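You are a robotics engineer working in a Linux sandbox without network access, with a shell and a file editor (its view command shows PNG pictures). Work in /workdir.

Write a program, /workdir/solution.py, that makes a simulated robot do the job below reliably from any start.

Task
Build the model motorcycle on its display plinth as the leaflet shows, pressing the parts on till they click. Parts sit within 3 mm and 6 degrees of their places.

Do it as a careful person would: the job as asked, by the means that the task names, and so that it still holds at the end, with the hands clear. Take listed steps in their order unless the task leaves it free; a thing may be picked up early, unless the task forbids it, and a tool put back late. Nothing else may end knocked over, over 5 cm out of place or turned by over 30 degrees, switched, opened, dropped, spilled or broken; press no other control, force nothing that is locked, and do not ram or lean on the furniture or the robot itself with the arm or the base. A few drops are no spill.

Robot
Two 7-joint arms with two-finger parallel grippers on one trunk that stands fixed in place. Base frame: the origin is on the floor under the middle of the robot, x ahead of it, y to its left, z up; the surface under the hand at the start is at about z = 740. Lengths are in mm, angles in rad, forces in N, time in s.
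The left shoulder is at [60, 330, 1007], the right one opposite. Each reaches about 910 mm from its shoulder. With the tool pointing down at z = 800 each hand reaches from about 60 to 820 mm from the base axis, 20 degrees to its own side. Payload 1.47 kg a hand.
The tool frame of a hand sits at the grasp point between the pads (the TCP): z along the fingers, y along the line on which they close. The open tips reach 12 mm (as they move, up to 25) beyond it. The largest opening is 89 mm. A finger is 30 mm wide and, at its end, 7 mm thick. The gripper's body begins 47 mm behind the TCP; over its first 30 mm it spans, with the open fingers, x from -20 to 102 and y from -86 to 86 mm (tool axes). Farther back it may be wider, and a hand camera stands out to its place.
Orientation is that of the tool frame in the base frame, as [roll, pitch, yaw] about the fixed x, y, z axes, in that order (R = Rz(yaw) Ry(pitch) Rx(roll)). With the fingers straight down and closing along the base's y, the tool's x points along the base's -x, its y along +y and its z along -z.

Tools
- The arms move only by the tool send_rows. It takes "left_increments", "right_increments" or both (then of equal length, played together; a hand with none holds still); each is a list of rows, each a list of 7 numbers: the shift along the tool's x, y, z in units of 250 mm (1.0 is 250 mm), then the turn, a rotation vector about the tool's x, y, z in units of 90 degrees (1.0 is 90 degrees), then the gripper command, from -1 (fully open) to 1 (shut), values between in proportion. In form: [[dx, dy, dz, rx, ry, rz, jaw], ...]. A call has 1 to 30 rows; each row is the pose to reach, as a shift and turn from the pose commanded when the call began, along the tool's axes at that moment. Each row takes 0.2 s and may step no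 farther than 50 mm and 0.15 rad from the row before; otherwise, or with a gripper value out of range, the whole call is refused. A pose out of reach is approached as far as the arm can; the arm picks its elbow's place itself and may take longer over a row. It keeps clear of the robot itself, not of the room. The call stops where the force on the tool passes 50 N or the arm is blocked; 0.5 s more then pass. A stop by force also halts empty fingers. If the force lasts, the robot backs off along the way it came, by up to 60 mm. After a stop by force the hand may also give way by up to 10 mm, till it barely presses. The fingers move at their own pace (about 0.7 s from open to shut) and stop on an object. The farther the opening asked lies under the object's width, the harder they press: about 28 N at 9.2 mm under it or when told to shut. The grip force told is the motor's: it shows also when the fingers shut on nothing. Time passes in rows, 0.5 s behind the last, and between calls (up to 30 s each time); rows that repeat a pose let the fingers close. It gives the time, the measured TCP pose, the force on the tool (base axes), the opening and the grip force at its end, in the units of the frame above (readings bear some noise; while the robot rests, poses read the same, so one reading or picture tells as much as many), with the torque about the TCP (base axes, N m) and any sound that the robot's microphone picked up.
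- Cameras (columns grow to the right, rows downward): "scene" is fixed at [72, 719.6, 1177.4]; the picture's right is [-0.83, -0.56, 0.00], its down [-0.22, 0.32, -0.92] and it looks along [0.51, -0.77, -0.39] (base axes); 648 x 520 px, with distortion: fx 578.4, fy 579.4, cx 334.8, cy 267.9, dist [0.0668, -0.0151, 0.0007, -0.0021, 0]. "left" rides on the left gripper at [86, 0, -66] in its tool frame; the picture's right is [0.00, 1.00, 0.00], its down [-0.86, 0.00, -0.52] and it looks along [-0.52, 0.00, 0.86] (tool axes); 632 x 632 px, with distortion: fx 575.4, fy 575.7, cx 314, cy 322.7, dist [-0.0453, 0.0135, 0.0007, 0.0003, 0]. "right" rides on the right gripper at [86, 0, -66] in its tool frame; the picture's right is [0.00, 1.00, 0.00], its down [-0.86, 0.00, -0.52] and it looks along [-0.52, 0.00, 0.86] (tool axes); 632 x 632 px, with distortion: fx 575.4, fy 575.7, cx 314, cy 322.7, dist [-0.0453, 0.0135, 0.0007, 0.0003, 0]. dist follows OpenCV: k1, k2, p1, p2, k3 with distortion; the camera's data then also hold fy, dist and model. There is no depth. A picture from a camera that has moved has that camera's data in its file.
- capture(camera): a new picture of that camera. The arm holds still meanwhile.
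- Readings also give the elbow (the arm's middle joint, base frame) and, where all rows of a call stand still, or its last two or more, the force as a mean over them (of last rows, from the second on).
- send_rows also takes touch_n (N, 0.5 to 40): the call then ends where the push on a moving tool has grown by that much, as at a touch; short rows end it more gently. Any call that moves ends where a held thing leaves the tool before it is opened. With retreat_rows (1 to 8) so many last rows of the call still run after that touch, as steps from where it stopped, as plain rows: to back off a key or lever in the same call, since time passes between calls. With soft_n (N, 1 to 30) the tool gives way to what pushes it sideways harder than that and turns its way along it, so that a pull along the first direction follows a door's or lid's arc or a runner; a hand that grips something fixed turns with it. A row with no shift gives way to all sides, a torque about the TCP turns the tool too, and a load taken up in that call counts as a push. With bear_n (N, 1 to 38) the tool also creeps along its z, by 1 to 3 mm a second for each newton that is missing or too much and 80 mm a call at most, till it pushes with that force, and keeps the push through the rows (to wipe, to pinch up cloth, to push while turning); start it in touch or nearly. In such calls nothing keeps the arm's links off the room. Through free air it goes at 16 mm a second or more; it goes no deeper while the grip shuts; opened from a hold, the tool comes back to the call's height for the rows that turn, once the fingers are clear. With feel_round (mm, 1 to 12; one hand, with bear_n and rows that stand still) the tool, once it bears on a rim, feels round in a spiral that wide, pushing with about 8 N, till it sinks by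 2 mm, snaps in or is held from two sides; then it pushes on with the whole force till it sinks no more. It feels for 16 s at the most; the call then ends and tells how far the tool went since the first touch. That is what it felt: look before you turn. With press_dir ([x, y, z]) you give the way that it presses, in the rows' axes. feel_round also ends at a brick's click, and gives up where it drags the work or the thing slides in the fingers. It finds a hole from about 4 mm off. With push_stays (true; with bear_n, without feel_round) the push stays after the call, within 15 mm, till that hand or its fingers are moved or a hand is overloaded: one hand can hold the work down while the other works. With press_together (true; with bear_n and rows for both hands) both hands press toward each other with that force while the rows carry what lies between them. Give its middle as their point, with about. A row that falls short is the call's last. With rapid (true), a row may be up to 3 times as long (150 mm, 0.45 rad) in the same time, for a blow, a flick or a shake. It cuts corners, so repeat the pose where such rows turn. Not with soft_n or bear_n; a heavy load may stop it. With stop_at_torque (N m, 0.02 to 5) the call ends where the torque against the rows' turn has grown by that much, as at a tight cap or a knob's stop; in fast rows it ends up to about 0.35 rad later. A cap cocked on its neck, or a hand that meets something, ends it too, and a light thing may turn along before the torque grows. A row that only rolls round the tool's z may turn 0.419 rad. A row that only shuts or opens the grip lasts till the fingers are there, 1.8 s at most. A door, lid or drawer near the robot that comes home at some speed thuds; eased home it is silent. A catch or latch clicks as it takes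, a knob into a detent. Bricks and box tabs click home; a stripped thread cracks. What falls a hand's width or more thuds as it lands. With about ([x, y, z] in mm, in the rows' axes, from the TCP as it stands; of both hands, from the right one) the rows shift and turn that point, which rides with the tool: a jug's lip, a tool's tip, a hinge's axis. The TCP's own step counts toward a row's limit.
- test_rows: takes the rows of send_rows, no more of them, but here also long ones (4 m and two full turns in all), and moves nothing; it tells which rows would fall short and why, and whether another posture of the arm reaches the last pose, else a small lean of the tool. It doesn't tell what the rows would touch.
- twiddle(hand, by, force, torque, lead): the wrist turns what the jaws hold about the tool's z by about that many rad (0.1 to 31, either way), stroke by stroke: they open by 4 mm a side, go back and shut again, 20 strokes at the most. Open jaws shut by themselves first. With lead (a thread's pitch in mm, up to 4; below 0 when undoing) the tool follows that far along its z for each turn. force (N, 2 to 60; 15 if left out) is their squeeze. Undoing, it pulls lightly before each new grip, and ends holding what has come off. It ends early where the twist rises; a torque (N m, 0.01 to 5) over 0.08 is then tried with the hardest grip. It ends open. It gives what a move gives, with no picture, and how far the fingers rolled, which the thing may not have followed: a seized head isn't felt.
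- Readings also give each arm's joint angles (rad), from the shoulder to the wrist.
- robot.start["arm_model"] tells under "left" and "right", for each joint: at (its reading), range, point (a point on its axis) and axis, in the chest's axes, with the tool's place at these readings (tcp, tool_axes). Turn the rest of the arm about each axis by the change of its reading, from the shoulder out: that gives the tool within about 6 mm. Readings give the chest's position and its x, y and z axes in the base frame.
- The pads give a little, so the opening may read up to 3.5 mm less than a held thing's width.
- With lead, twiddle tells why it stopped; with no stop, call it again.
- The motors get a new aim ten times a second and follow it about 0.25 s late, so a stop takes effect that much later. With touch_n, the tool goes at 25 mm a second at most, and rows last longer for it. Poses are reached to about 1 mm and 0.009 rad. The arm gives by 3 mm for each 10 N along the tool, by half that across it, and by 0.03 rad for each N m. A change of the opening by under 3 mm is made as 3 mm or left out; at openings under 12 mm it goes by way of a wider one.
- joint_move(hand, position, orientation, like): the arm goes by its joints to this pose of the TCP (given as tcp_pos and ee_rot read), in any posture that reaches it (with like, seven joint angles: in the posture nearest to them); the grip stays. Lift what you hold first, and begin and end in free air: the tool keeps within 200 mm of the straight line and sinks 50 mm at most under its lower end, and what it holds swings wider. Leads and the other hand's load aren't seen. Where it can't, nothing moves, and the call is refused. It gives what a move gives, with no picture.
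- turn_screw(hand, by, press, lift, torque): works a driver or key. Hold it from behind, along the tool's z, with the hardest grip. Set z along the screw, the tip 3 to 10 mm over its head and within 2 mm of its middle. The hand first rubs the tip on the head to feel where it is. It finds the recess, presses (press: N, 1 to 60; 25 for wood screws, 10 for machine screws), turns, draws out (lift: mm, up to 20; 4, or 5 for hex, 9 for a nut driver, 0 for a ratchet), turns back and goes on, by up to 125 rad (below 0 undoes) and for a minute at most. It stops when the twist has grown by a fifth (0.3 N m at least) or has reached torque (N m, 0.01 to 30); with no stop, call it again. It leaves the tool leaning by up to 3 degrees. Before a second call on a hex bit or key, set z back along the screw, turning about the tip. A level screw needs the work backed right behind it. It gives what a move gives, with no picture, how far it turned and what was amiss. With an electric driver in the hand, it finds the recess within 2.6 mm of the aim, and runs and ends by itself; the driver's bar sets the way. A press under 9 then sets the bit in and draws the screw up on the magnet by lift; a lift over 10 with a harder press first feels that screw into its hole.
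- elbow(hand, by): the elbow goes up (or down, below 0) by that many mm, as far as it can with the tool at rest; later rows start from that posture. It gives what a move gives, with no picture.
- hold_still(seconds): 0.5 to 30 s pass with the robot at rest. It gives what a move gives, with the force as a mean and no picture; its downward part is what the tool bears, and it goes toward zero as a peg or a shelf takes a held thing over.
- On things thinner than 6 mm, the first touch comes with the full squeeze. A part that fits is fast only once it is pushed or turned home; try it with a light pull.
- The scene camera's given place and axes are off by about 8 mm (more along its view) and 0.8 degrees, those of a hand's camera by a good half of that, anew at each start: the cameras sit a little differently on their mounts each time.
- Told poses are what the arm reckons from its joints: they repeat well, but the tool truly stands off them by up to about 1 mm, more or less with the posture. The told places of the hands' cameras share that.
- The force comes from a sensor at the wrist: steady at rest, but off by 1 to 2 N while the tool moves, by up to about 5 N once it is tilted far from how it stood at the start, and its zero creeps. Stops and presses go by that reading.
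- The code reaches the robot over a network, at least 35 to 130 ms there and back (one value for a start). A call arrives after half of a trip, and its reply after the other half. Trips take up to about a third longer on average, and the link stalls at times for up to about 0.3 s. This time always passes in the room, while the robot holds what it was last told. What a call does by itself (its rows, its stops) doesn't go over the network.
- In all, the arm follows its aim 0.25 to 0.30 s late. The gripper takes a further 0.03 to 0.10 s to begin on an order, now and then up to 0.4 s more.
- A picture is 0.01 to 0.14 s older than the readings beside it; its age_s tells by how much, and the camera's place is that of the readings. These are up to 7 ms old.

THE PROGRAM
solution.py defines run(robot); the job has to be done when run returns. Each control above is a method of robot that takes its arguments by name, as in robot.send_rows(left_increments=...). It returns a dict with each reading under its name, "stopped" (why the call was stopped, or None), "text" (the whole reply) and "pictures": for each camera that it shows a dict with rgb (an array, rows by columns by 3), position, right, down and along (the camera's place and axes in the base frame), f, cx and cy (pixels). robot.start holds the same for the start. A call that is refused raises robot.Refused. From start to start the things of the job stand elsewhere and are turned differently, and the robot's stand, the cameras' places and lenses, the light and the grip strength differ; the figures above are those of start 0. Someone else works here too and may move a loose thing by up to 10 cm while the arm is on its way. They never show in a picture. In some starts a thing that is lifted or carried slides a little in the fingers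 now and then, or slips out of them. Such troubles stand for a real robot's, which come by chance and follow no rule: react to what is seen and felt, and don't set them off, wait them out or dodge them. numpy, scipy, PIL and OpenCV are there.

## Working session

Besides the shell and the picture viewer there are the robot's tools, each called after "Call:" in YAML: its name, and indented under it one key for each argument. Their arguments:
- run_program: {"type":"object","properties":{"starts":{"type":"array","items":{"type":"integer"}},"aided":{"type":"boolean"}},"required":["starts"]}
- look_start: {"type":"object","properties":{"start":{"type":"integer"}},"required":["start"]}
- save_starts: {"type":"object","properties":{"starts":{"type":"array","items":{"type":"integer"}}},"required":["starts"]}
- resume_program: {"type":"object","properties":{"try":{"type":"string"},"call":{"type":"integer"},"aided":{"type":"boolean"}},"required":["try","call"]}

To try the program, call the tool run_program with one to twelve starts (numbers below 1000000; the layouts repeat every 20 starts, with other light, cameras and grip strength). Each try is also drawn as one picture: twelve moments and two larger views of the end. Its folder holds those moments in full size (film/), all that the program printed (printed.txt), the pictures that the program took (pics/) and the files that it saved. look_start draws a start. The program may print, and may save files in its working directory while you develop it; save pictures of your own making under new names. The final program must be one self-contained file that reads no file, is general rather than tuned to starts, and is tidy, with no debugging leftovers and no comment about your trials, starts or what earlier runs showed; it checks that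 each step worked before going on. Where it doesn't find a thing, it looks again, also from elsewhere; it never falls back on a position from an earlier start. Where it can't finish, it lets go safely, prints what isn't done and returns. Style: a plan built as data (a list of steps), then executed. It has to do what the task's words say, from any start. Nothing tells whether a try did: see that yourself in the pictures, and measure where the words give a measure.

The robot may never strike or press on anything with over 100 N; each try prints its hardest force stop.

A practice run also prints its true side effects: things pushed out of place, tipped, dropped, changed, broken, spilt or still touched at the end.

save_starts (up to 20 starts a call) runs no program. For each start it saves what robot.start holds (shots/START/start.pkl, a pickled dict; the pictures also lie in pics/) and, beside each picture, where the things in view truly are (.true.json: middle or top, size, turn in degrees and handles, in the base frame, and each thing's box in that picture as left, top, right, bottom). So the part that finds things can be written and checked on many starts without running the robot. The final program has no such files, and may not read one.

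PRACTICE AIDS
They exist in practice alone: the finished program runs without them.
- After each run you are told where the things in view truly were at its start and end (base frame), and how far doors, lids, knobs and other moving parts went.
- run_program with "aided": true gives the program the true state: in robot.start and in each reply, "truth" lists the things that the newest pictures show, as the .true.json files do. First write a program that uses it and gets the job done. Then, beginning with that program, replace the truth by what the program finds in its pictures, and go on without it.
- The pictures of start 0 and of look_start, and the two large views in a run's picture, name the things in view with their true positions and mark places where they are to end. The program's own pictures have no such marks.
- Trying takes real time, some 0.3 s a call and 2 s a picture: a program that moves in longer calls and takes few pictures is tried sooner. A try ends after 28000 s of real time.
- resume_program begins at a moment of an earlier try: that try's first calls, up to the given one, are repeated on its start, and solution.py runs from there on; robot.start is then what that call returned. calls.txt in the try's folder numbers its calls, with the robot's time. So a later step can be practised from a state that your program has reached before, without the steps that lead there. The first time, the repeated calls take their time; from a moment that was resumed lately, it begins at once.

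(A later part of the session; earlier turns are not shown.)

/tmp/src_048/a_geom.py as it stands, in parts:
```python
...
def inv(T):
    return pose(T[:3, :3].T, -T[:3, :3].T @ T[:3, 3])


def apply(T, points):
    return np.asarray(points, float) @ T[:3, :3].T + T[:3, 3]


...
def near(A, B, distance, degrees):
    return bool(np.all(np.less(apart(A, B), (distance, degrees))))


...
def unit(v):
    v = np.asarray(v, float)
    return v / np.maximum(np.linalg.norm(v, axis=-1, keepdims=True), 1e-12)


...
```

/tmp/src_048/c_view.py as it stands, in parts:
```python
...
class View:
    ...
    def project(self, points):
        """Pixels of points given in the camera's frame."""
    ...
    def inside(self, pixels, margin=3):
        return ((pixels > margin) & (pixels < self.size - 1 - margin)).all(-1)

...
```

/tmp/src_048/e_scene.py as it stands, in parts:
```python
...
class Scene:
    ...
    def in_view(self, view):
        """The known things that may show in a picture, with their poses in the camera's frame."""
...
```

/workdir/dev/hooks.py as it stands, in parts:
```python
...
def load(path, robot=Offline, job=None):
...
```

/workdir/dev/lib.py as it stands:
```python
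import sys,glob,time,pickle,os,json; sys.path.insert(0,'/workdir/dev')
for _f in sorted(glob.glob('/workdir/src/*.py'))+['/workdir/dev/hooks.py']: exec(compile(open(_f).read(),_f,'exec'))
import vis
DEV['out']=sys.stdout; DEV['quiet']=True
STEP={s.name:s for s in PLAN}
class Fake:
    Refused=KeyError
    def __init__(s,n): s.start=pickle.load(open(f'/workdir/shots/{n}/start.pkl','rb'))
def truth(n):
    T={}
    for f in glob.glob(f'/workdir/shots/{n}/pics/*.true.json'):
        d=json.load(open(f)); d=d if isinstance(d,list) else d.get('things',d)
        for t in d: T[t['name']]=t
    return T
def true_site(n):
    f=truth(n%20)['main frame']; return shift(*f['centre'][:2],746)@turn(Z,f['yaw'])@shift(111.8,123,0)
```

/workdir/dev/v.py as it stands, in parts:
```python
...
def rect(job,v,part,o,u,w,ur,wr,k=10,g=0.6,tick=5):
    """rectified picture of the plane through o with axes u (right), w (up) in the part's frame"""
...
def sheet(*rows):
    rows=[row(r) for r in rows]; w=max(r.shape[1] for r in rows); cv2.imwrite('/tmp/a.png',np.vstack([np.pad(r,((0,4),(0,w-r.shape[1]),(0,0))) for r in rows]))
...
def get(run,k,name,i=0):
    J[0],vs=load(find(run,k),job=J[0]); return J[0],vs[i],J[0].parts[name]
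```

View /tmp/a.png

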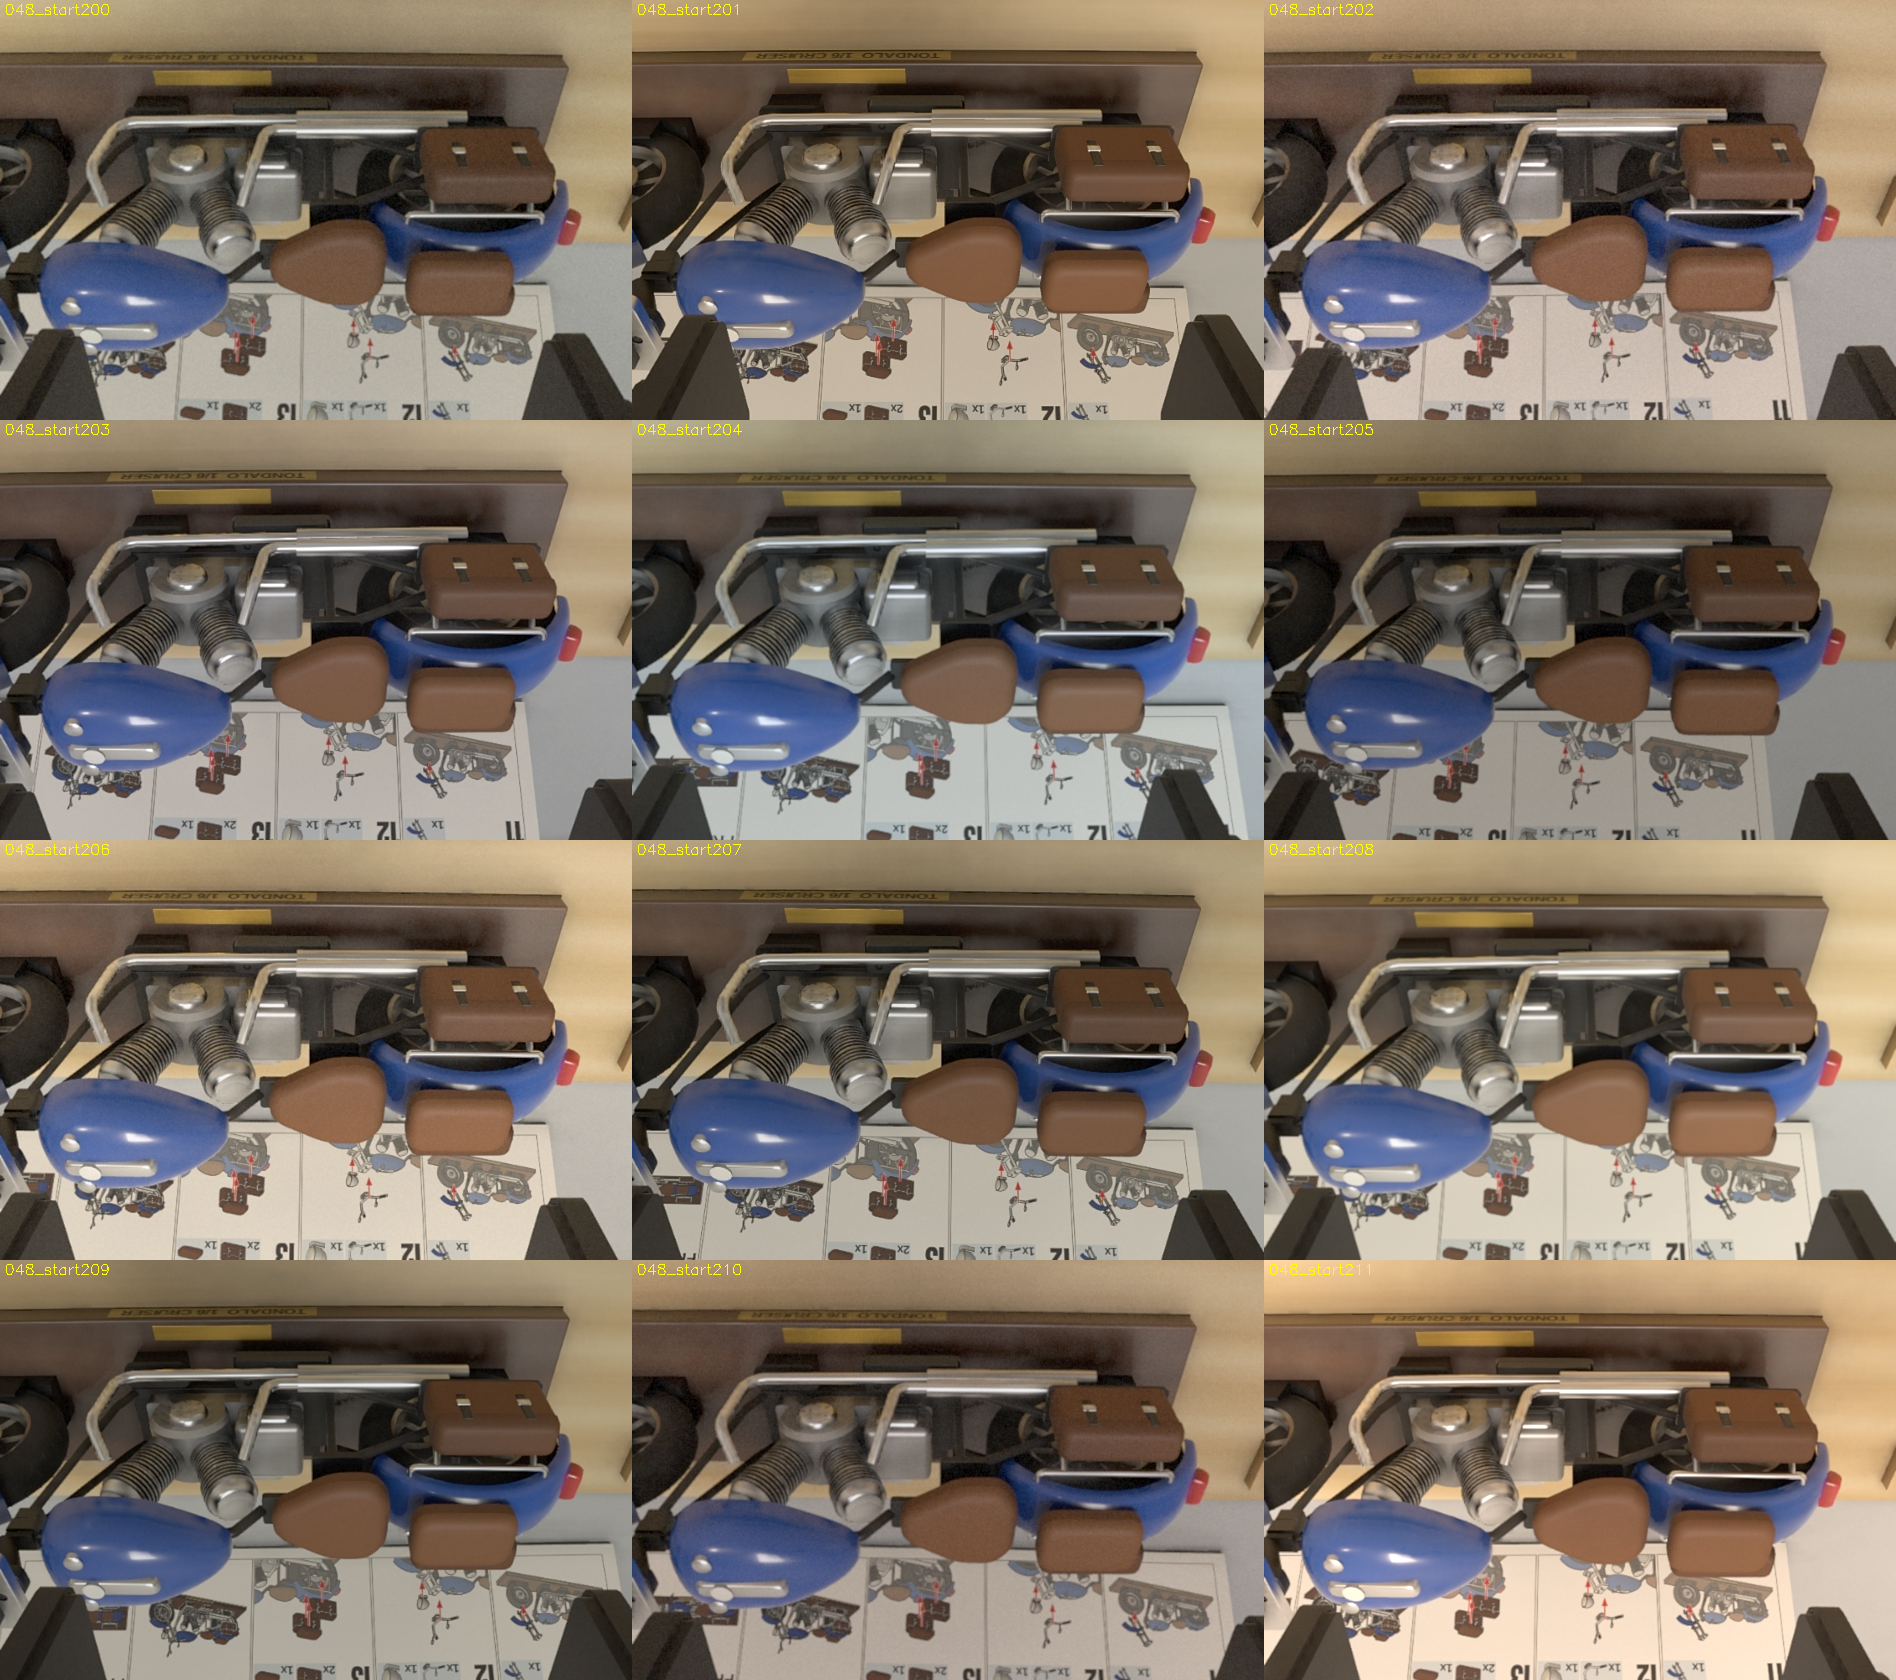

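```bash
cd /workdir/dev; cat > bars.py <<'EOF'
import sys,glob,cv2,numpy as np,json
ims=[]
for d in sorted(glob.glob(f'../runs/{sys.argv[1]}_start*')):
    f=sorted(glob.glob(d+'/pics/*_left.png')+glob.glob(d+'/pics/*_right.png'))[:-1]
    def z(p): return json.load(open(p[:-3]+'json'))['position'][2]
    k=max(i for i,p in enumerate(f) if p.endswith('right.png') and i<len(f)-14)
    im=cv2.imread(f[k])[150:632]; im=((im/255.)**0.7*255).astype(np.uint8); im=cv2.resize(im,None,fx=.66,fy=.66,interpolation=cv2.INTER_AREA); cv2.putText(im,d[8:],(4,14),0,0.5,(0,255,255),1); ims.append(im)
while len(ims)%4: ims.append(ims[0]*0)
cv2.imwrite('/tmp/b.png',np.vstack([np.hstack(ims[i:i+4]) for i in range(0,len(ims),4)]))
EOF
python bars.py 048
cat > t2.py <<'EOF'
from v import *
rows=[]
for name in ('wide wheel','narrow wheel'):
    best={1:(0,),-1:(0,)}; job=None
    for f in sum([sorted(glob.glob(f'/workdir/runs/{r}/s*{t}*.pkl')) for r in ('047_start166','047_start164') for t in ('_cal','wheel')],[]):
        job,vs=load(f,job=job); p=job.parts[name]
        if not p.known or p.hand: continue
        for v in vs:
            T=job.scene.in_view(v).get(p)
            if T is None: continue
            c=apply(T,(0,0,53.2)); e=inv(T)[:3,3]-(0,0,53.2)
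            if not v.inside(v.project(c),40) or not near(p.place,p.home,3,3) or '166' in f: continue
            s=int(np.sign(e[1])); q=abs(unit(e)[1])/np.linalg.norm(e)
            if q>best[s][0]: best[s]=(q,rect(job,v,p,(0,s*12,53.2),X,Z,(-60,60),(-60,60),3,tick=200),f)
    rows.append([b[1] for b in best.values() if len(b)>1]); print(name,[(round(b[0]*1000,2),b[-1]) for b in best.values()])
sheet(*rows)
EOF
python t2.py
```

```text
wide wheel [(0, 0), (np.float64(1.46), '/workdir/runs/047_start164/s001_cal.pkl')]
narrow wheel [(np.float64(0.08), '/workdir/runs/047_start164/s062_v_narrow_wheel_laid.pkl'), (np.float64(1.42), '/workdir/runs/047_start164/s001_cal.pkl')]
```

View /tmp/b.png

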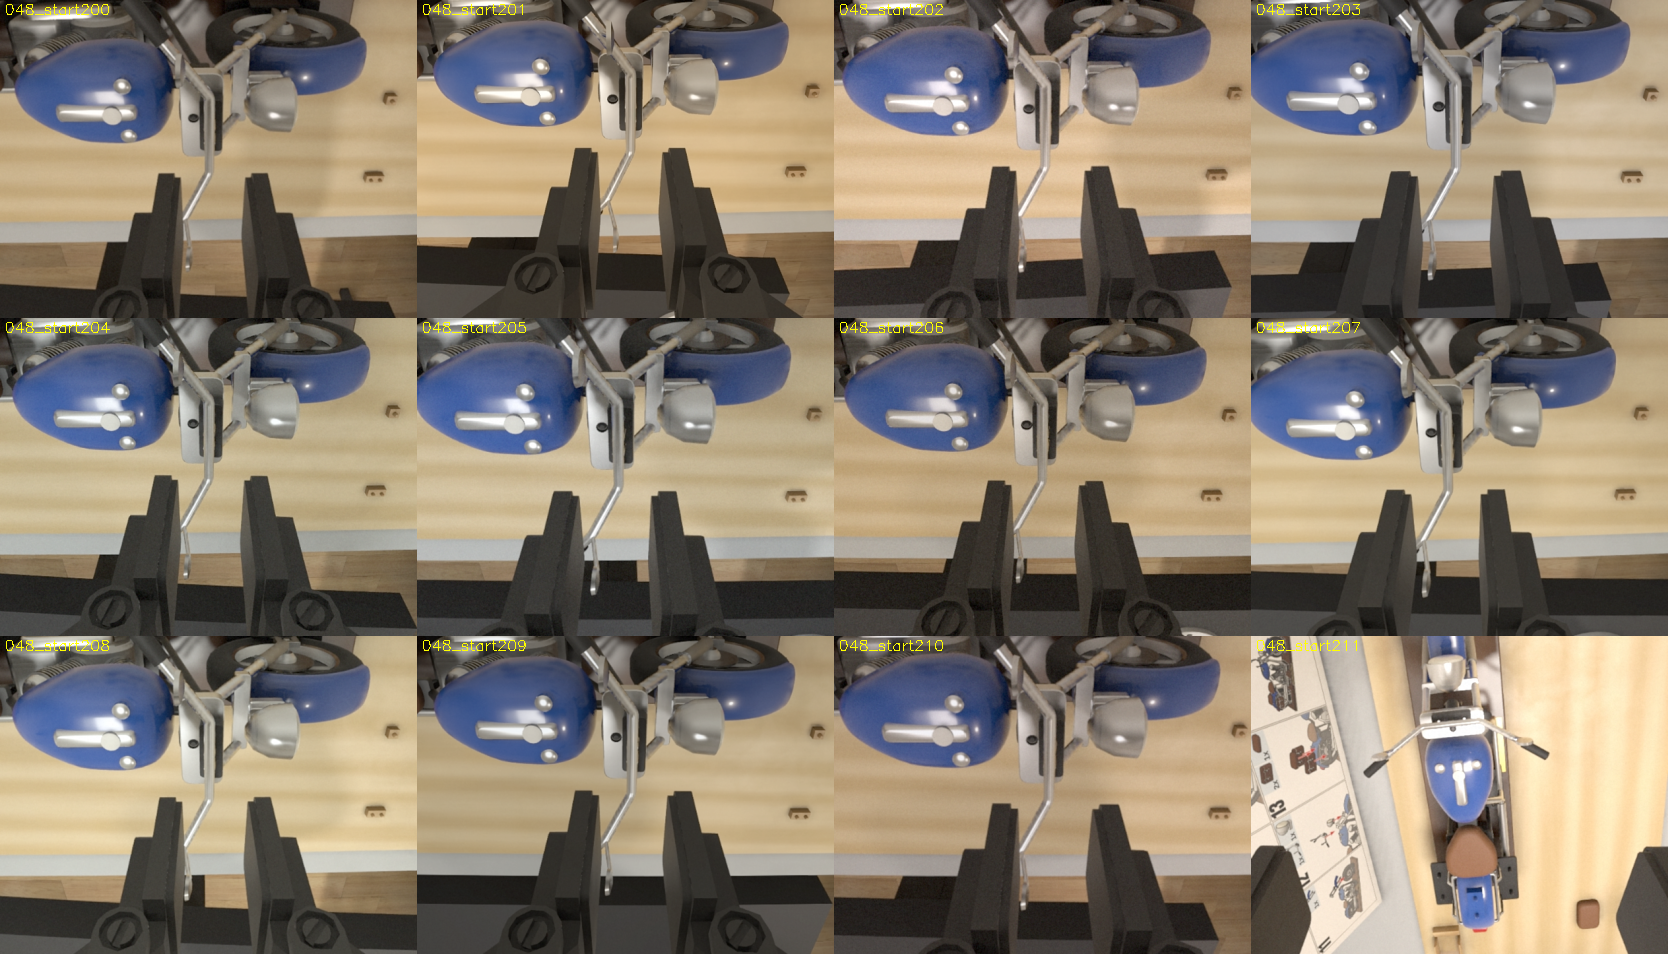

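View /tmp/a.png

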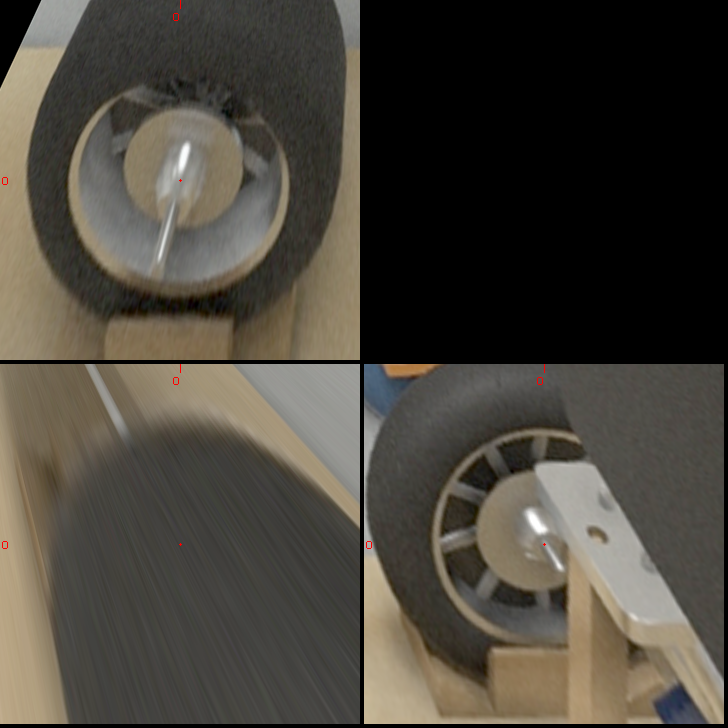

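```bash
cd /workdir/runs/048_start211/pics; ls *.png | tail -42 | tr '\n' ' '; python - <<'EOF'
import glob,cv2,numpy as np,json
f=sorted(glob.glob('*_left.png')+glob.glob('*_right.png'))
k=max(i for i,p in enumerate(f) if p.endswith('right.png') and i<len(f)-14)
while f[k].endswith('right.png'): k-=1
print(f[k-2:k+2],[json.load(open(p[:-3]+'json')).get('age_s') for p in f[k-2:k+2]])
cv2.imwrite('/tmp/a.png',cv2.resize(np.hstack([cv2.imread(p) for p in f[k-1:k+2]]),None,fx=.8,fy=.8,interpolation=cv2.INTER_AREA))
EOF
```

```text
463_right.png 465_right.png 473_right.png 498_right.png 503_right.png 506_right.png 509_right.png 517_right.png 544_left.png 549_left.png 552_left.png 557_right.png 564_right.png 568_right.png 571_right.png 577_right.png 582_right.png 587_left.png 589_left.png 596_left.png 600_left.png 605_left.png 608_left.png 610_left.png 618_left.png 621_left.png 626_left.png 632_left.png 635_left.png 639_left.png 642_left.png 645_left.png 648_left.png 651_left.png 656_left.png 657_left.png 664_right.png 666_right.png 684_right.png 686_right.png 694_right.png 701_left.png ['544_left.png', '549_left.png', '552_left.png', '557_right.png'] [0.09, 0.088, 0.085, 0.082]
```

View /tmp/a.png

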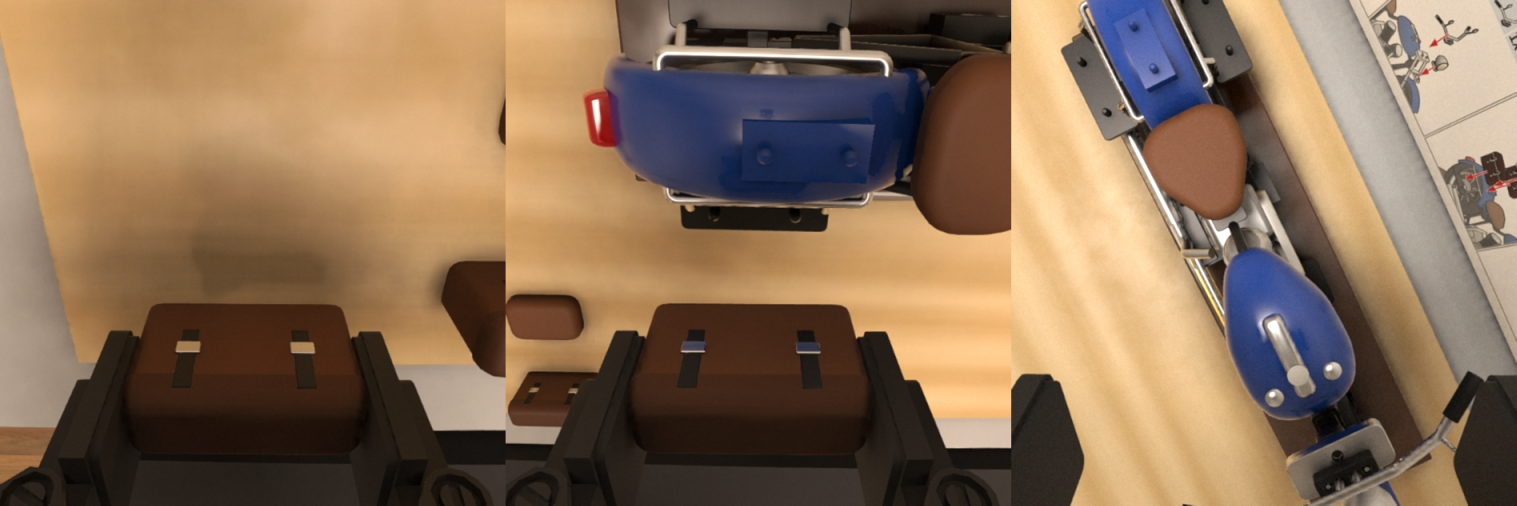

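Call:
run_program:
  starts: [212,213,214,215,216,217,218,219]

```text
start 212: the program ran to its end; ended at 734 s after 593 calls; force stops 0; side effects: none; picture: runs/049_start212/film.png
truly, at the start (base frame, mm): wide wheel middle [603.0, 315.0, 799.0], turned -85.0 degrees; narrow wheel middle [657.0, -323.0, 799.0], turned -85.0 degrees; finned cylinder middle [476.0, -203.0, 765.0], turned -85.0 degrees; finned cylinder middle [414.0, -208.0, 765.0], turned -85.0 degrees; pillion pad middle [397.0, 257.0, 752.0], turned -85.0 degrees; leather pannier middle [326.0, 346.0, 764.0], turned -85.0 degrees; leather pannier middle [334.0, 252.0, 764.0], turned -85.0 degrees; main frame middle [438.0, 92.0, 796.0], turned -85.0 degrees; engine block middle [460.0, -114.0, 771.0], turned -85.0 degrees; twin exhaust middle [357.0, 64.0, 778.0], turned -85.0 degrees; frame backbone middle [514.0, -353.0, 785.0], turned -85.0 degrees; rear fender middle [488.0, 309.0, 776.0], turned -85.0 degrees; painted tank middle [373.0, -110.0, 760.0], turned -85.0 degrees; rider saddle middle [388.0, 356.0, 752.0], turned -85.0 degrees; front fork middle [588.0, -364.0, 774.0], turned -71.0 degrees; round headlamp middle [409.0, -294.0, 771.0], turned -85.0 degrees
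truly, at the end (base frame, mm): wide wheel middle [561.0, 125.0, 815.0], turned -85.0 degrees; narrow wheel middle [584.0, -146.0, 815.0], turned -85.0 degrees; finned cylinder middle [572.0, 2.0, 843.0], turned -85.0 degrees; finned cylinder middle [576.0, -43.0, 843.0], turned -88.0 degrees; pillion pad middle [562.0, 116.0, 883.0], turned -85.0 degrees; leather pannier middle [521.0, 126.0, 844.0], turned -85.0 degrees; leather pannier middle [601.0, 133.0, 844.0], turned -85.0 degrees; main frame middle [567.0, 19.0, 832.0], turned -85.0 degrees; engine block middle [573.0, -2.0, 812.0], turned -85.0 degrees; twin exhaust middle [540.0, 29.0, 818.0], turned -85.0 degrees; frame backbone middle [574.0, -21.0, 886.0], turned -85.0 degrees; rear fender middle [562.0, 123.0, 853.0], turned -85.0 degrees; painted tank middle [575.0, -32.0, 898.0], turned -85.0 degrees; rider saddle middle [567.0, 55.0, 871.0], turned -85.0 degrees; front fork middle [583.0, -135.0, 865.0], turned -85.0 degrees; round headlamp middle [582.0, -123.0, 903.0], turned -85.0 degrees
Setback: the fender is not where it seemed to be.
The motorcycle is built.

start 213: the program ran to its end; ended at 683 s after 526 calls; force stops 0; side effects: none; picture: runs/049_start213/film.png
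truly, at the start (base frame, mm): wide wheel middle [642.0, 317.0, 799.0], turned -83.0 degrees; narrow wheel middle [717.0, -319.0, 799.0], turned -83.0 degrees; finned cylinder middle [532.0, -205.0, 765.0], turned -83.0 degrees; finned cylinder middle [471.0, -212.0, 765.0], turned -83.0 degrees; pillion pad middle [438.0, 252.0, 752.0], turned -83.0 degrees; leather pannier middle [364.0, 339.0, 764.0], turned -83.0 degrees; leather pannier middle [375.0, 245.0, 764.0], turned -83.0 degrees; main frame middle [484.0, 88.0, 796.0], turned -83.0 degrees; engine block middle [513.0, -117.0, 771.0], turned -83.0 degrees; twin exhaust middle [404.0, 58.0, 778.0], turned -83.0 degrees; frame backbone middle [575.0, -354.0, 785.0], turned -83.0 degrees; rear fender middle [527.0, 307.0, 776.0], turned -83.0 degrees; painted tank middle [426.0, -116.0, 760.0], turned -83.0 degrees; rider saddle middle [426.0, 350.0, 752.0], turned -83.0 degrees; front fork middle [648.0, -358.0, 807.0], turned -83.0 degrees; round headlamp middle [468.0, -298.0, 771.0], turned -83.0 degrees
truly, at the end (base frame, mm): wide wheel middle [606.0, 126.0, 815.0], turned -83.0 degrees; narrow wheel middle [637.0, -145.0, 815.0], turned -83.0 degrees; finned cylinder middle [620.0, 3.0, 843.0], turned -69.0 degrees; finned cylinder middle [625.0, -42.0, 843.0], turned -80.0 degrees; pillion pad middle [607.0, 117.0, 883.0], turned -84.0 degrees; leather pannier middle [566.0, 125.0, 844.0], turned -84.0 degrees; leather pannier middle [646.0, 134.0, 844.0], turned -84.0 degrees; main frame middle [615.0, 20.0, 832.0], turned -83.0 degrees; engine block middle [622.0, -1.0, 812.0], turned -84.0 degrees; twin exhaust middle [587.0, 29.0, 818.0], turned -83.0 degrees; frame backbone middle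 [623.0, -20.0, 886.0], turned -83.0 degrees; rear fender middle [606.0, 124.0, 853.0], turned -84.0 degrees; painted tank middle [624.0, -31.0, 898.0], turned -83.0 degrees; rider saddle middle [614.0, 56.0, 871.0], turned -83.0 degrees; front fork middle [636.0, -134.0, 865.0], turned -83.0 degrees; round headlamp middle [635.0, -121.0, 903.0], turned -84.0 degrees
The motorcycle is built.

start 214: the program ran to its end; ended at 853 s after 679 calls; force stops 0; side effects: none; picture: runs/049_start214/film.png
truly, at the start (base frame, mm): wide wheel middle [618.0, 405.0, 799.0], turned -86.0 degrees; narrow wheel middle [666.0, -233.0, 799.0], turned -86.0 degrees; finned cylinder middle [487.0, -111.0, 765.0], turned -86.0 degrees; finned cylinder middle [425.0, -116.0, 765.0], turned -86.0 degrees; pillion pad middle [411.0, 349.0, 752.0], turned -86.0 degrees; leather pannier middle [341.0, 439.0, 764.0], turned -86.0 degrees; leather pannier middle [348.0, 345.0, 764.0], turned -86.0 degrees; main frame middle [451.0, 184.0, 796.0], turned -86.0 degrees; engine block middle [471.0, -22.0, 771.0], turned -86.0 degrees; twin exhaust middle [369.0, 157.0, 778.0], turned -86.0 degrees; frame backbone middle [550.0, -271.0, 754.0], turned 124.0 degrees; rear fender middle [503.0, 401.0, 776.0], turned -86.0 degrees; painted tank middle [384.0, -18.0, 760.0], turned -86.0 degrees; rider saddle middle [404.0, 448.0, 752.0], turned -86.0 degrees; front fork middle [596.0, -268.0, 807.0], turned -86.0 degrees; round headlamp middle [418.0, -201.0, 771.0], turned -86.0 degrees
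truly, at the end (base frame, mm): wide wheel middle [575.0, 216.0, 815.0], turned -86.0 degrees; narrow wheel middle [595.0, -55.0, 815.0], turned -86.0 degrees; finned cylinder middle [584.0, 93.0, 843.0], turned -41.0 degrees; finned cylinder middle [587.0, 48.0, 843.0], turned -89.0 degrees; pillion pad middle [576.0, 208.0, 883.0], turned -86.0 degrees; leather pannier middle [535.0, 217.0, 844.0], turned -86.0 degrees; leather pannier middle [614.0, 223.0, 844.0], turned -86.0 degrees; main frame middle [580.0, 110.0, 832.0], turned -86.0 degrees; engine block middle [585.0, 89.0, 812.0], turned -86.0 degrees; twin exhaust middle [552.0, 121.0, 818.0], turned -85.0 degrees; frame backbone middle [586.0, 70.0, 886.0], turned -86.0 degrees; rear fender middle [575.0, 214.0, 853.0], turned -86.0 degrees; painted tank middle [586.0, 59.0, 898.0], turned -86.0 degrees; rider saddle middle [580.0, 146.0, 871.0], turned -86.0 degrees; front fork middle [594.0, -44.0, 865.0], turned -86.0 degrees; round headlamp middle [593.0, -32.0, 903.0], turned -86.0 degrees
Setback: it is not clear how the engine sits in the fingers.
Setback: the fingers missed the fender.
Setback: the fender is not where it seemed to be.
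The motorcycle is built.

start 215: the program ran to its end; ended at 1255 s after 893 calls; force stops 0; side effects: bike plinth tipped; bike plinth on the floor; bike rear on the floor; bike frame on the floor; bike cylinder0 on the floor; bike cylinder1 on the floor; picture: runs/049_start215/film.png
truly, at the start (base frame, mm): wide wheel middle [648.0, 306.0, 799.0], turned -86.0 degrees; narrow wheel middle [689.0, -333.0, 799.0], turned -86.0 degrees; finned cylinder middle [511.0, -209.0, 765.0], turned -86.0 degrees; finned cylinder middle [449.0, -213.0, 765.0], turned -86.0 degrees; pillion pad middle [441.0, 252.0, 752.0], turned -86.0 degrees; leather pannier middle [371.0, 343.0, 764.0], turned -86.0 degrees; leather pannier middle [378.0, 248.0, 764.0], turned -86.0 degrees; main frame middle [479.0, 86.0, 796.0], turned -86.0 degrees; engine block middle [496.0, -120.0, 771.0], turned -86.0 degrees; twin exhaust middle [397.0, 60.0, 778.0], turned -86.0 degrees; frame backbone middle [546.0, -360.0, 785.0], turned -86.0 degrees; rear fender middle [532.0, 302.0, 776.0], turned -86.0 degrees; painted tank middle [409.0, -115.0, 760.0], turned -86.0 degrees; rider saddle middle [434.0, 351.0, 752.0], turned -86.0 degrees; front fork middle [618.0, -368.0, 807.0], turned -86.0 degrees; round headlamp middle [442.0, -299.0, 771.0], turned -86.0 degrees
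truly, at the end (base frame, mm): wide wheel middle [159.0, -581.0, 55.0], turned -129.0 degrees; narrow wheel middle [33.0, -821.0, 55.0], turned -73.0 degrees; finned cylinder middle [-183.0, -241.0, 13.0], turned 53.0 degrees; finned cylinder middle [-560.0, -905.0, 13.0], turned -33.0 degrees; pillion pad middle [445.0, 202.0, 752.0], turned -88.0 degrees; leather pannier middle [378.0, 293.0, 764.0], turned -88.0 degrees; leather pannier middle [382.0, 199.0, 764.0], turned -88.0 degrees; main frame middle [125.0, -682.0, 60.0], turned -118.0 degrees; engine block middle [97.0, -692.0, 55.0], turned -118.0 degrees; twin exhaust middle [117.0, -664.0, 86.0], turned -118.0 degrees; frame backbone middle [153.0, -743.0, 61.0], turned -118.0 degrees; painted tank middle [159.0, -758.0, 61.0], turned -118.0 degrees; front fork middle [82.0, -835.0, 59.0], turned -118.0 degrees; round headlamp middle [121.0, -841.0, 62.0], turned -118.0 degrees; pullback handlebar middle [175.0, -822.0, 64.0], turned -118.0 degrees
Setback: the frame is not where it seemed to be.
Setback: the handlebar missed its pegs.
Setback: the plinth is no longer where it was.
Setback: the handlebar slipped out of the fingers.
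Not done: the handlebar is nowhere to be seen; the handlebar is not on; the right pannier is not on; the left pannier is not on; the pillion pad is not on

start 216: the program ran to its end; ended at 616 s after 527 calls; force stops 0; side effects: none; picture: runs/049_start216/film.png
truly, at the start (base frame, mm): wide wheel middle [585.0, 304.0, 799.0], turned -93.0 degrees; narrow wheel middle [549.0, -335.0, 799.0], turned -93.0 degrees; finned cylinder middle [387.0, -191.0, 765.0], turned -93.0 degrees; finned cylinder middle [325.0, -187.0, 765.0], turned -93.0 degrees; pillion pad middle [373.0, 276.0, 752.0], turned -93.0 degrees; leather pannier middle [316.0, 374.0, 764.0], turned -93.0 degrees; leather pannier middle [310.0, 279.0, 764.0], turned -93.0 degrees; main frame middle [391.0, 106.0, 796.0], turned -93.0 degrees; engine block middle [383.0, -101.0, 771.0], turned -93.0 degrees; twin exhaust middle [306.0, 91.0, 778.0], turned -93.0 degrees; frame backbone middle [403.0, -345.0, 785.0], turned -93.0 degrees; rear fender middle [471.0, 314.0, 776.0], turned -93.0 degrees; painted tank middle [298.0, -85.0, 760.0], turned -93.0 degrees; rider saddle middle [379.0, 374.0, 752.0], turned -93.0 degrees; front fork middle [475.0, -361.0, 807.0], turned -93.0 degrees; round headlamp middle [307.0, -271.0, 771.0], turned -93.0 degrees
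truly, at the end (base frame, mm): wide wheel middle [518.0, 122.0, 815.0], turned -93.0 degrees; narrow wheel middle [503.0, -149.0, 815.0], turned -94.0 degrees; finned cylinder middle [511.0, -1.0, 843.0], turned -93.0 degrees; finned cylinder middle [508.0, -46.0, 843.0], turned -90.0 degrees; pillion pad middle [518.0, 114.0, 883.0], turned -94.0 degrees; leather pannier middle [479.0, 129.0, 844.0], turned -93.0 degrees; leather pannier middle [559.0, 124.0, 844.0], turned -94.0 degrees; main frame middle [509.0, 16.0, 832.0], turned -93.0 degrees; engine block middle [512.0, -6.0, 812.0], turned -93.0 degrees; twin exhaust middle [483.0, 31.0, 818.0], turned -93.0 degrees; frame backbone middle [510.0, -24.0, 886.0], turned -93.0 degrees; rear fender middle [518.0, 120.0, 853.0], turned -93.0 degrees; painted tank middle [509.0, -35.0, 898.0], turned -93.0 degrees; rider saddle middle [514.0, 52.0, 871.0], turned -93.0 degrees; front fork middle [503.0, -138.0, 865.0], turned -94.0 degrees; round headlamp middle [503.0, -126.0, 903.0], turned -95.0 degrees
The motorcycle is built.

start 217: the program ran to its end; ended at 643 s after 542 calls; force stops 0; side effects: none; picture: runs/049_start217/film.png
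truly, at the start (base frame, mm): wide wheel middle [610.0, 294.0, 799.0], turned -88.0 degrees; narrow wheel middle [630.0, -346.0, 799.0], turned -88.0 degrees; finned cylinder middle [456.0, -216.0, 765.0], turned -88.0 degrees; finned cylinder middle [394.0, -218.0, 765.0], turned -88.0 degrees; pillion pad middle [401.0, 247.0, 752.0], turned -88.0 degrees; leather pannier middle [335.0, 340.0, 764.0], turned -88.0 degrees; leather pannier middle [338.0, 245.0, 764.0], turned -88.0 degrees; main frame middle [434.0, 80.0, 796.0], turned -88.0 degrees; engine block middle [444.0, -127.0, 771.0], turned -88.0 degrees; twin exhaust middle [351.0, 57.0, 778.0], turned -88.0 degrees; frame backbone middle [486.0, -368.0, 785.0], turned -88.0 degrees; rear fender middle [495.0, 294.0, 776.0], turned -88.0 degrees; painted tank middle [358.0, -118.0, 760.0], turned -88.0 degrees; rider saddle middle [398.0, 346.0, 752.0], turned -88.0 degrees; front fork middle [558.0, -378.0, 807.0], turned -88.0 degrees; round headlamp middle [384.0, -303.0, 771.0], turned -88.0 degrees
truly, at the end (base frame, mm): wide wheel middle [558.0, 107.0, 815.0], turned -88.0 degrees; narrow wheel middle [567.0, -165.0, 815.0], turned -89.0 degrees; finned cylinder middle [562.0, -17.0, 843.0], turned -89.0 degrees; finned cylinder middle [563.0, -61.0, 843.0], turned -88.0 degrees; pillion pad middle [559.0, 98.0, 883.0], turned -88.0 degrees; leather pannier middle [518.0, 110.0, 844.0], turned -88.0 degrees; leather pannier middle [598.0, 112.0, 844.0], turned -88.0 degrees; main frame middle [559.0, 1.0, 832.0], turned -88.0 degrees; engine block middle [563.0, -21.0, 812.0], turned -88.0 degrees; twin exhaust middle [532.0, 13.0, 818.0], turned -88.0 degrees; frame backbone middle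 [563.0, -40.0, 886.0], turned -88.0 degrees; rear fender middle [559.0, 105.0, 853.0], turned -89.0 degrees; painted tank middle [563.0, -51.0, 898.0], turned -88.0 degrees; rider saddle middle [561.0, 37.0, 871.0], turned -88.0 degrees; front fork middle [566.0, -154.0, 865.0], turned -89.0 degrees; round headlamp middle [566.0, -142.0, 903.0], turned -89.0 degrees
The motorcycle is built.

start 218: the program ran to its end; ended at 677 s after 550 calls; force stops 0; side effects: none; picture: runs/049_start218/film.png
truly, at the start (base frame, mm): wide wheel middle [644.0, 295.0, 799.0], turned -85.0 degrees; narrow wheel middle [697.0, -343.0, 799.0], turned -85.0 degrees; finned cylinder middle [517.0, -223.0, 765.0], turned -85.0 degrees; finned cylinder middle [455.0, -228.0, 765.0], turned -85.0 degrees; pillion pad middle [438.0, 237.0, 752.0], turned -85.0 degrees; leather pannier middle [367.0, 327.0, 764.0], turned -85.0 degrees; leather pannier middle [375.0, 232.0, 764.0], turned -85.0 degrees; main frame middle [479.0, 72.0, 796.0], turned -85.0 degrees; engine block middle [500.0, -134.0, 771.0], turned -85.0 degrees; twin exhaust middle [397.0, 45.0, 778.0], turned -85.0 degrees; frame backbone middle [554.0, -373.0, 785.0], turned -85.0 degrees; rear fender middle [529.0, 289.0, 776.0], turned -85.0 degrees; painted tank middle [414.0, -130.0, 760.0], turned -85.0 degrees; rider saddle middle [429.0, 336.0, 752.0], turned -85.0 degrees; front fork middle [627.0, -379.0, 807.0], turned -85.0 degrees; round headlamp middle [449.0, -314.0, 771.0], turned -85.0 degrees
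truly, at the end (base frame, mm): wide wheel middle [601.0, 105.0, 815.0], turned -85.0 degrees; narrow wheel middle [624.0, -166.0, 815.0], turned -85.0 degrees; finned cylinder middle [611.0, -18.0, 843.0], turned -70.0 degrees; finned cylinder middle [615.0, -63.0, 843.0], turned -82.0 degrees; pillion pad middle [602.0, 96.0, 883.0], turned -86.0 degrees; leather pannier middle [561.0, 106.0, 844.0], turned -85.0 degrees; leather pannier middle [640.0, 112.0, 844.0], turned -85.0 degrees; main frame middle [607.0, -1.0, 832.0], turned -85.0 degrees; engine block middle [612.0, -22.0, 812.0], turned -85.0 degrees; twin exhaust middle [579.0, 10.0, 818.0], turned -85.0 degrees; frame backbone middle [613.0, -41.0, 886.0], turned -85.0 degrees; rear fender middle [601.0, 103.0, 853.0], turned -85.0 degrees; painted tank middle [614.0, -52.0, 898.0], turned -85.0 degrees; rider saddle middle [607.0, 35.0, 871.0], turned -85.0 degrees; front fork middle [622.0, -155.0, 865.0], turned -85.0 degrees; round headlamp middle [621.0, -143.0, 903.0], turned -85.0 degrees
Setback: the frame is not where it seemed to be.
The motorcycle is built.

start 219: the program ran to its end; ended at 777 s after 646 calls; force stops 0; side effects: none; picture: runs/049_start219/film.png
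truly, at the start (base frame, mm): wide wheel middle [660.0, 171.0, 799.0], turned -95.0 degrees; narrow wheel middle [606.0, -467.0, 799.0], turned -95.0 degrees; finned cylinder middle [448.0, -318.0, 765.0], turned -95.0 degrees; finned cylinder middle [386.0, -313.0, 765.0], turned -95.0 degrees; pillion pad middle [447.0, 149.0, 752.0], turned -95.0 degrees; leather pannier middle [393.0, 249.0, 764.0], turned -95.0 degrees; leather pannier middle [385.0, 154.0, 764.0], turned -95.0 degrees; main frame middle [460.0, -21.0, 796.0], turned -95.0 degrees; engine block middle [447.0, -228.0, 771.0], turned -95.0 degrees; twin exhaust middle [375.0, -34.0, 778.0], turned -95.0 degrees; frame backbone middle [460.0, -473.0, 785.0], turned -95.0 degrees; rear fender middle [546.0, 185.0, 776.0], turned -95.0 degrees; painted tank middle [362.0, -210.0, 760.0], turned -95.0 degrees; rider saddle middle [456.0, 263.0, 752.0], turned 178.0 degrees; front fork middle [531.0, -491.0, 807.0], turned -95.0 degrees; round headlamp middle [366.0, -396.0, 771.0], turned -95.0 degrees
truly, at the end (base frame, mm): wide wheel middle [586.0, -9.0, 815.0], turned -95.0 degrees; narrow wheel middle [563.0, -279.0, 815.0], turned -95.0 degrees; finned cylinder middle [572.0, -176.0, 843.0], turned -92.0 degrees; pillion pad middle [585.0, -17.0, 883.0], turned -95.0 degrees; leather pannier middle [546.0, -1.0, 844.0], turned -94.0 degrees; leather pannier middle [626.0, -8.0, 844.0], turned -95.0 degrees; main frame middle [574.0, -114.0, 832.0], turned -95.0 degrees; engine block middle [576.0, -136.0, 812.0], turned -95.0 degrees; twin exhaust middle [549.0, -99.0, 818.0], turned -95.0 degrees; frame backbone middle [574.0, -154.0, 886.0], turned -95.0 degrees; rear fender middle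 [586.0, -10.0, 853.0], turned -94.0 degrees; painted tank middle [573.0, -166.0, 898.0], turned -95.0 degrees; rider saddle middle [580.0, -78.0, 871.0], turned -95.0 degrees; front fork middle [564.0, -268.0, 865.0], turned -95.0 degrees; round headlamp middle [565.0, -256.0, 903.0], turned -94.0 degrees; pullback handlebar middle [569.0, -215.0, 941.0], turned -95.0 degrees
Setback: the wide wheel slipped out of the fingers.
Setback: the tank is not where it seemed to be.
Setback: the tank slipped out of the fingers.
The motorcycle is built.
```

View /workdir/runs/049_start215/film.png

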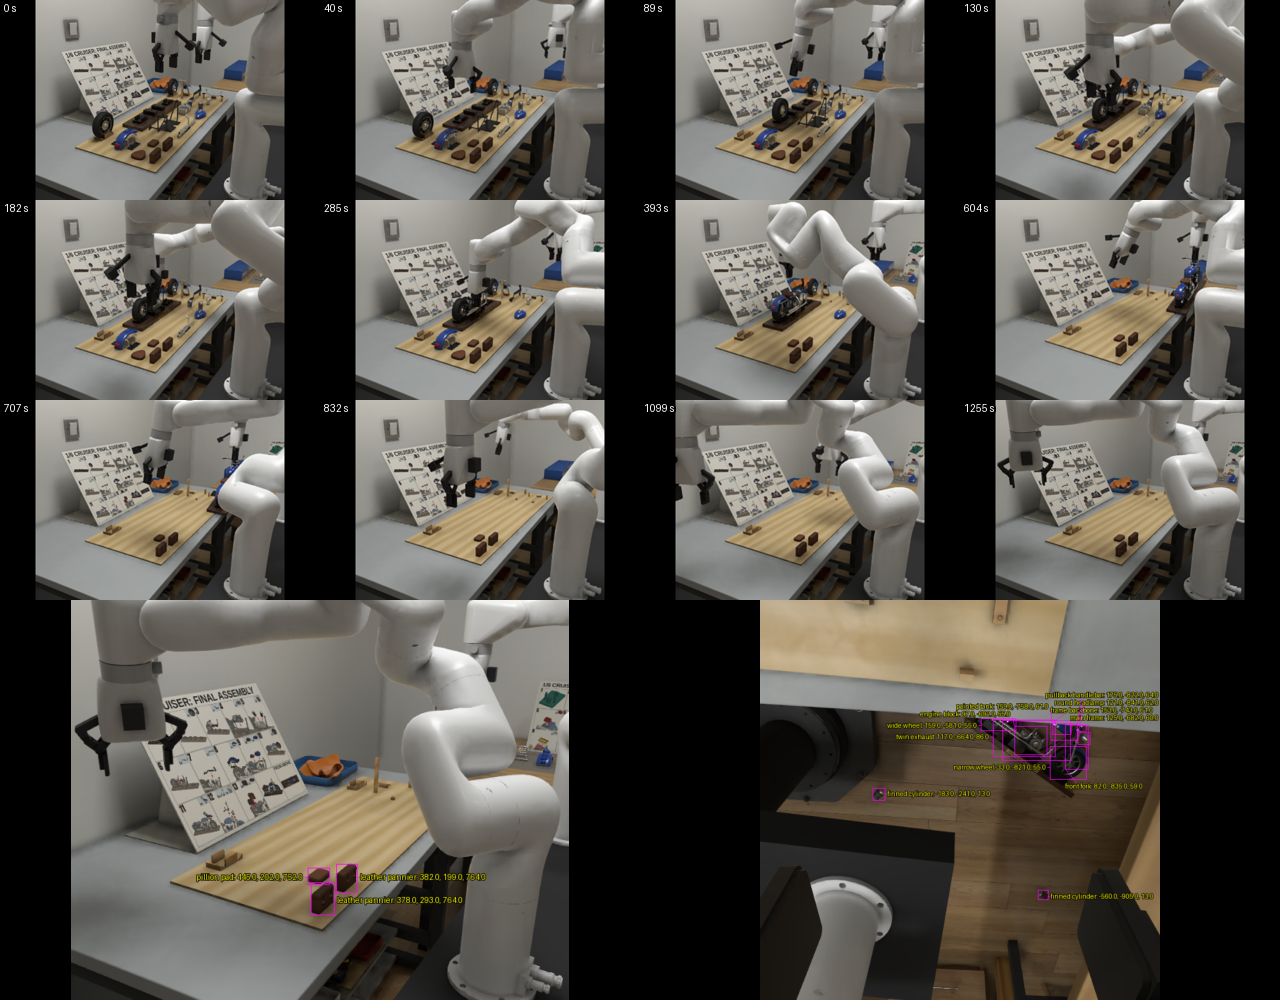

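```bash
cd /workdir/runs/049_start215; grep -n capture calls.txt | awk '{printf "%s@%s ", $1,$2}' | sed 's/[0-9]*://g' | tr ' ' '\n' | sed -n 76,112p | tr '\n' ' '; echo; ls pics/*.png | sed -n 79,115p | sed 's#pics/##' | tr '\n' ' '
```

```text
399@477.0 404@483.2 429@520.9 434@526.3 437@529.2 439@531.1 444@536.7 468@571.5 473@576.9 476@581.0 478@582.8 489@595.1 495@604.4 501@607.8 505@613.6 508@631.0 524@636.8 537@642.9 540@656.3 543@658.5 546@662.3 549@672.8 555@676.3 559@682.1 589@697.8 592@701.2 595@703.3 598@707.1 601@717.4 611@722.7 621@728.8 626@749.5 632@752.9 635@754.9 638@758.4 641@790.0 644@792.1 
442_right.png 447_right.png 474_right.png 479_right.png 482_right.png 484_right.png 489_right.png 515_right.png 520_right.png 523_right.png 525_right.png 536_right.png 543_left.png 549_left.png 553_left.png 556_left.png 573_left.png 586_left.png 589_left.png 592_left.png 595_left.png 599_left.png 605_left.png 609_left.png 639_left.png 642_left.png 645_left.png 649_left.png 652_left.png 662_left.png 672_left.png 678_right.png 684_right.png 687_right.png 690_right.png 694_right.png 697_right.png 
```

```bash
cd /workdir/runs/049_start215; sed -n 476,495p calls.txt | tr '\n' ';'; python - <<'EOF'
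import cv2,numpy as np
cv2.imwrite('/tmp/a.png',cv2.resize(np.hstack([cv2.imread(f'pics/{p}_right.png') for p in (523,525,536)]),None,fx=.8,fy=.8,interpolation=cv2.INTER_AREA))
EOF
cd /workdir/dev; cp ../solution.py /tmp/final_048.py; cat > /workdir/solution.py <<'EOF'
def run(robot):
    s=robot.start
    print({k:s.get(k) for k in ('clock','heard','right_tcp_pos','right_wrist_force','stopped')})
EOF
```

```text
476 581.0 s capture;477 582.7 s send_rows;478 582.8 s capture;479 584.5 s send_rows;480 585.9 s send_rows;481 587.0 s send_rows;482 588.0 s send_rows;483 589.0 s send_rows;484 590.0 s send_rows;485 591.3 s send_rows;486 593.7 s send_rows;487 593.8 s test_rows;488 595.0 s send_rows;489 595.1 s capture;490 596.6 s test_rows;491 599.8 s send_rows;492 600.8 s send_rows;493 600.9 s test_rows;494 604.3 s send_rows;495 604.4 s capture;
```

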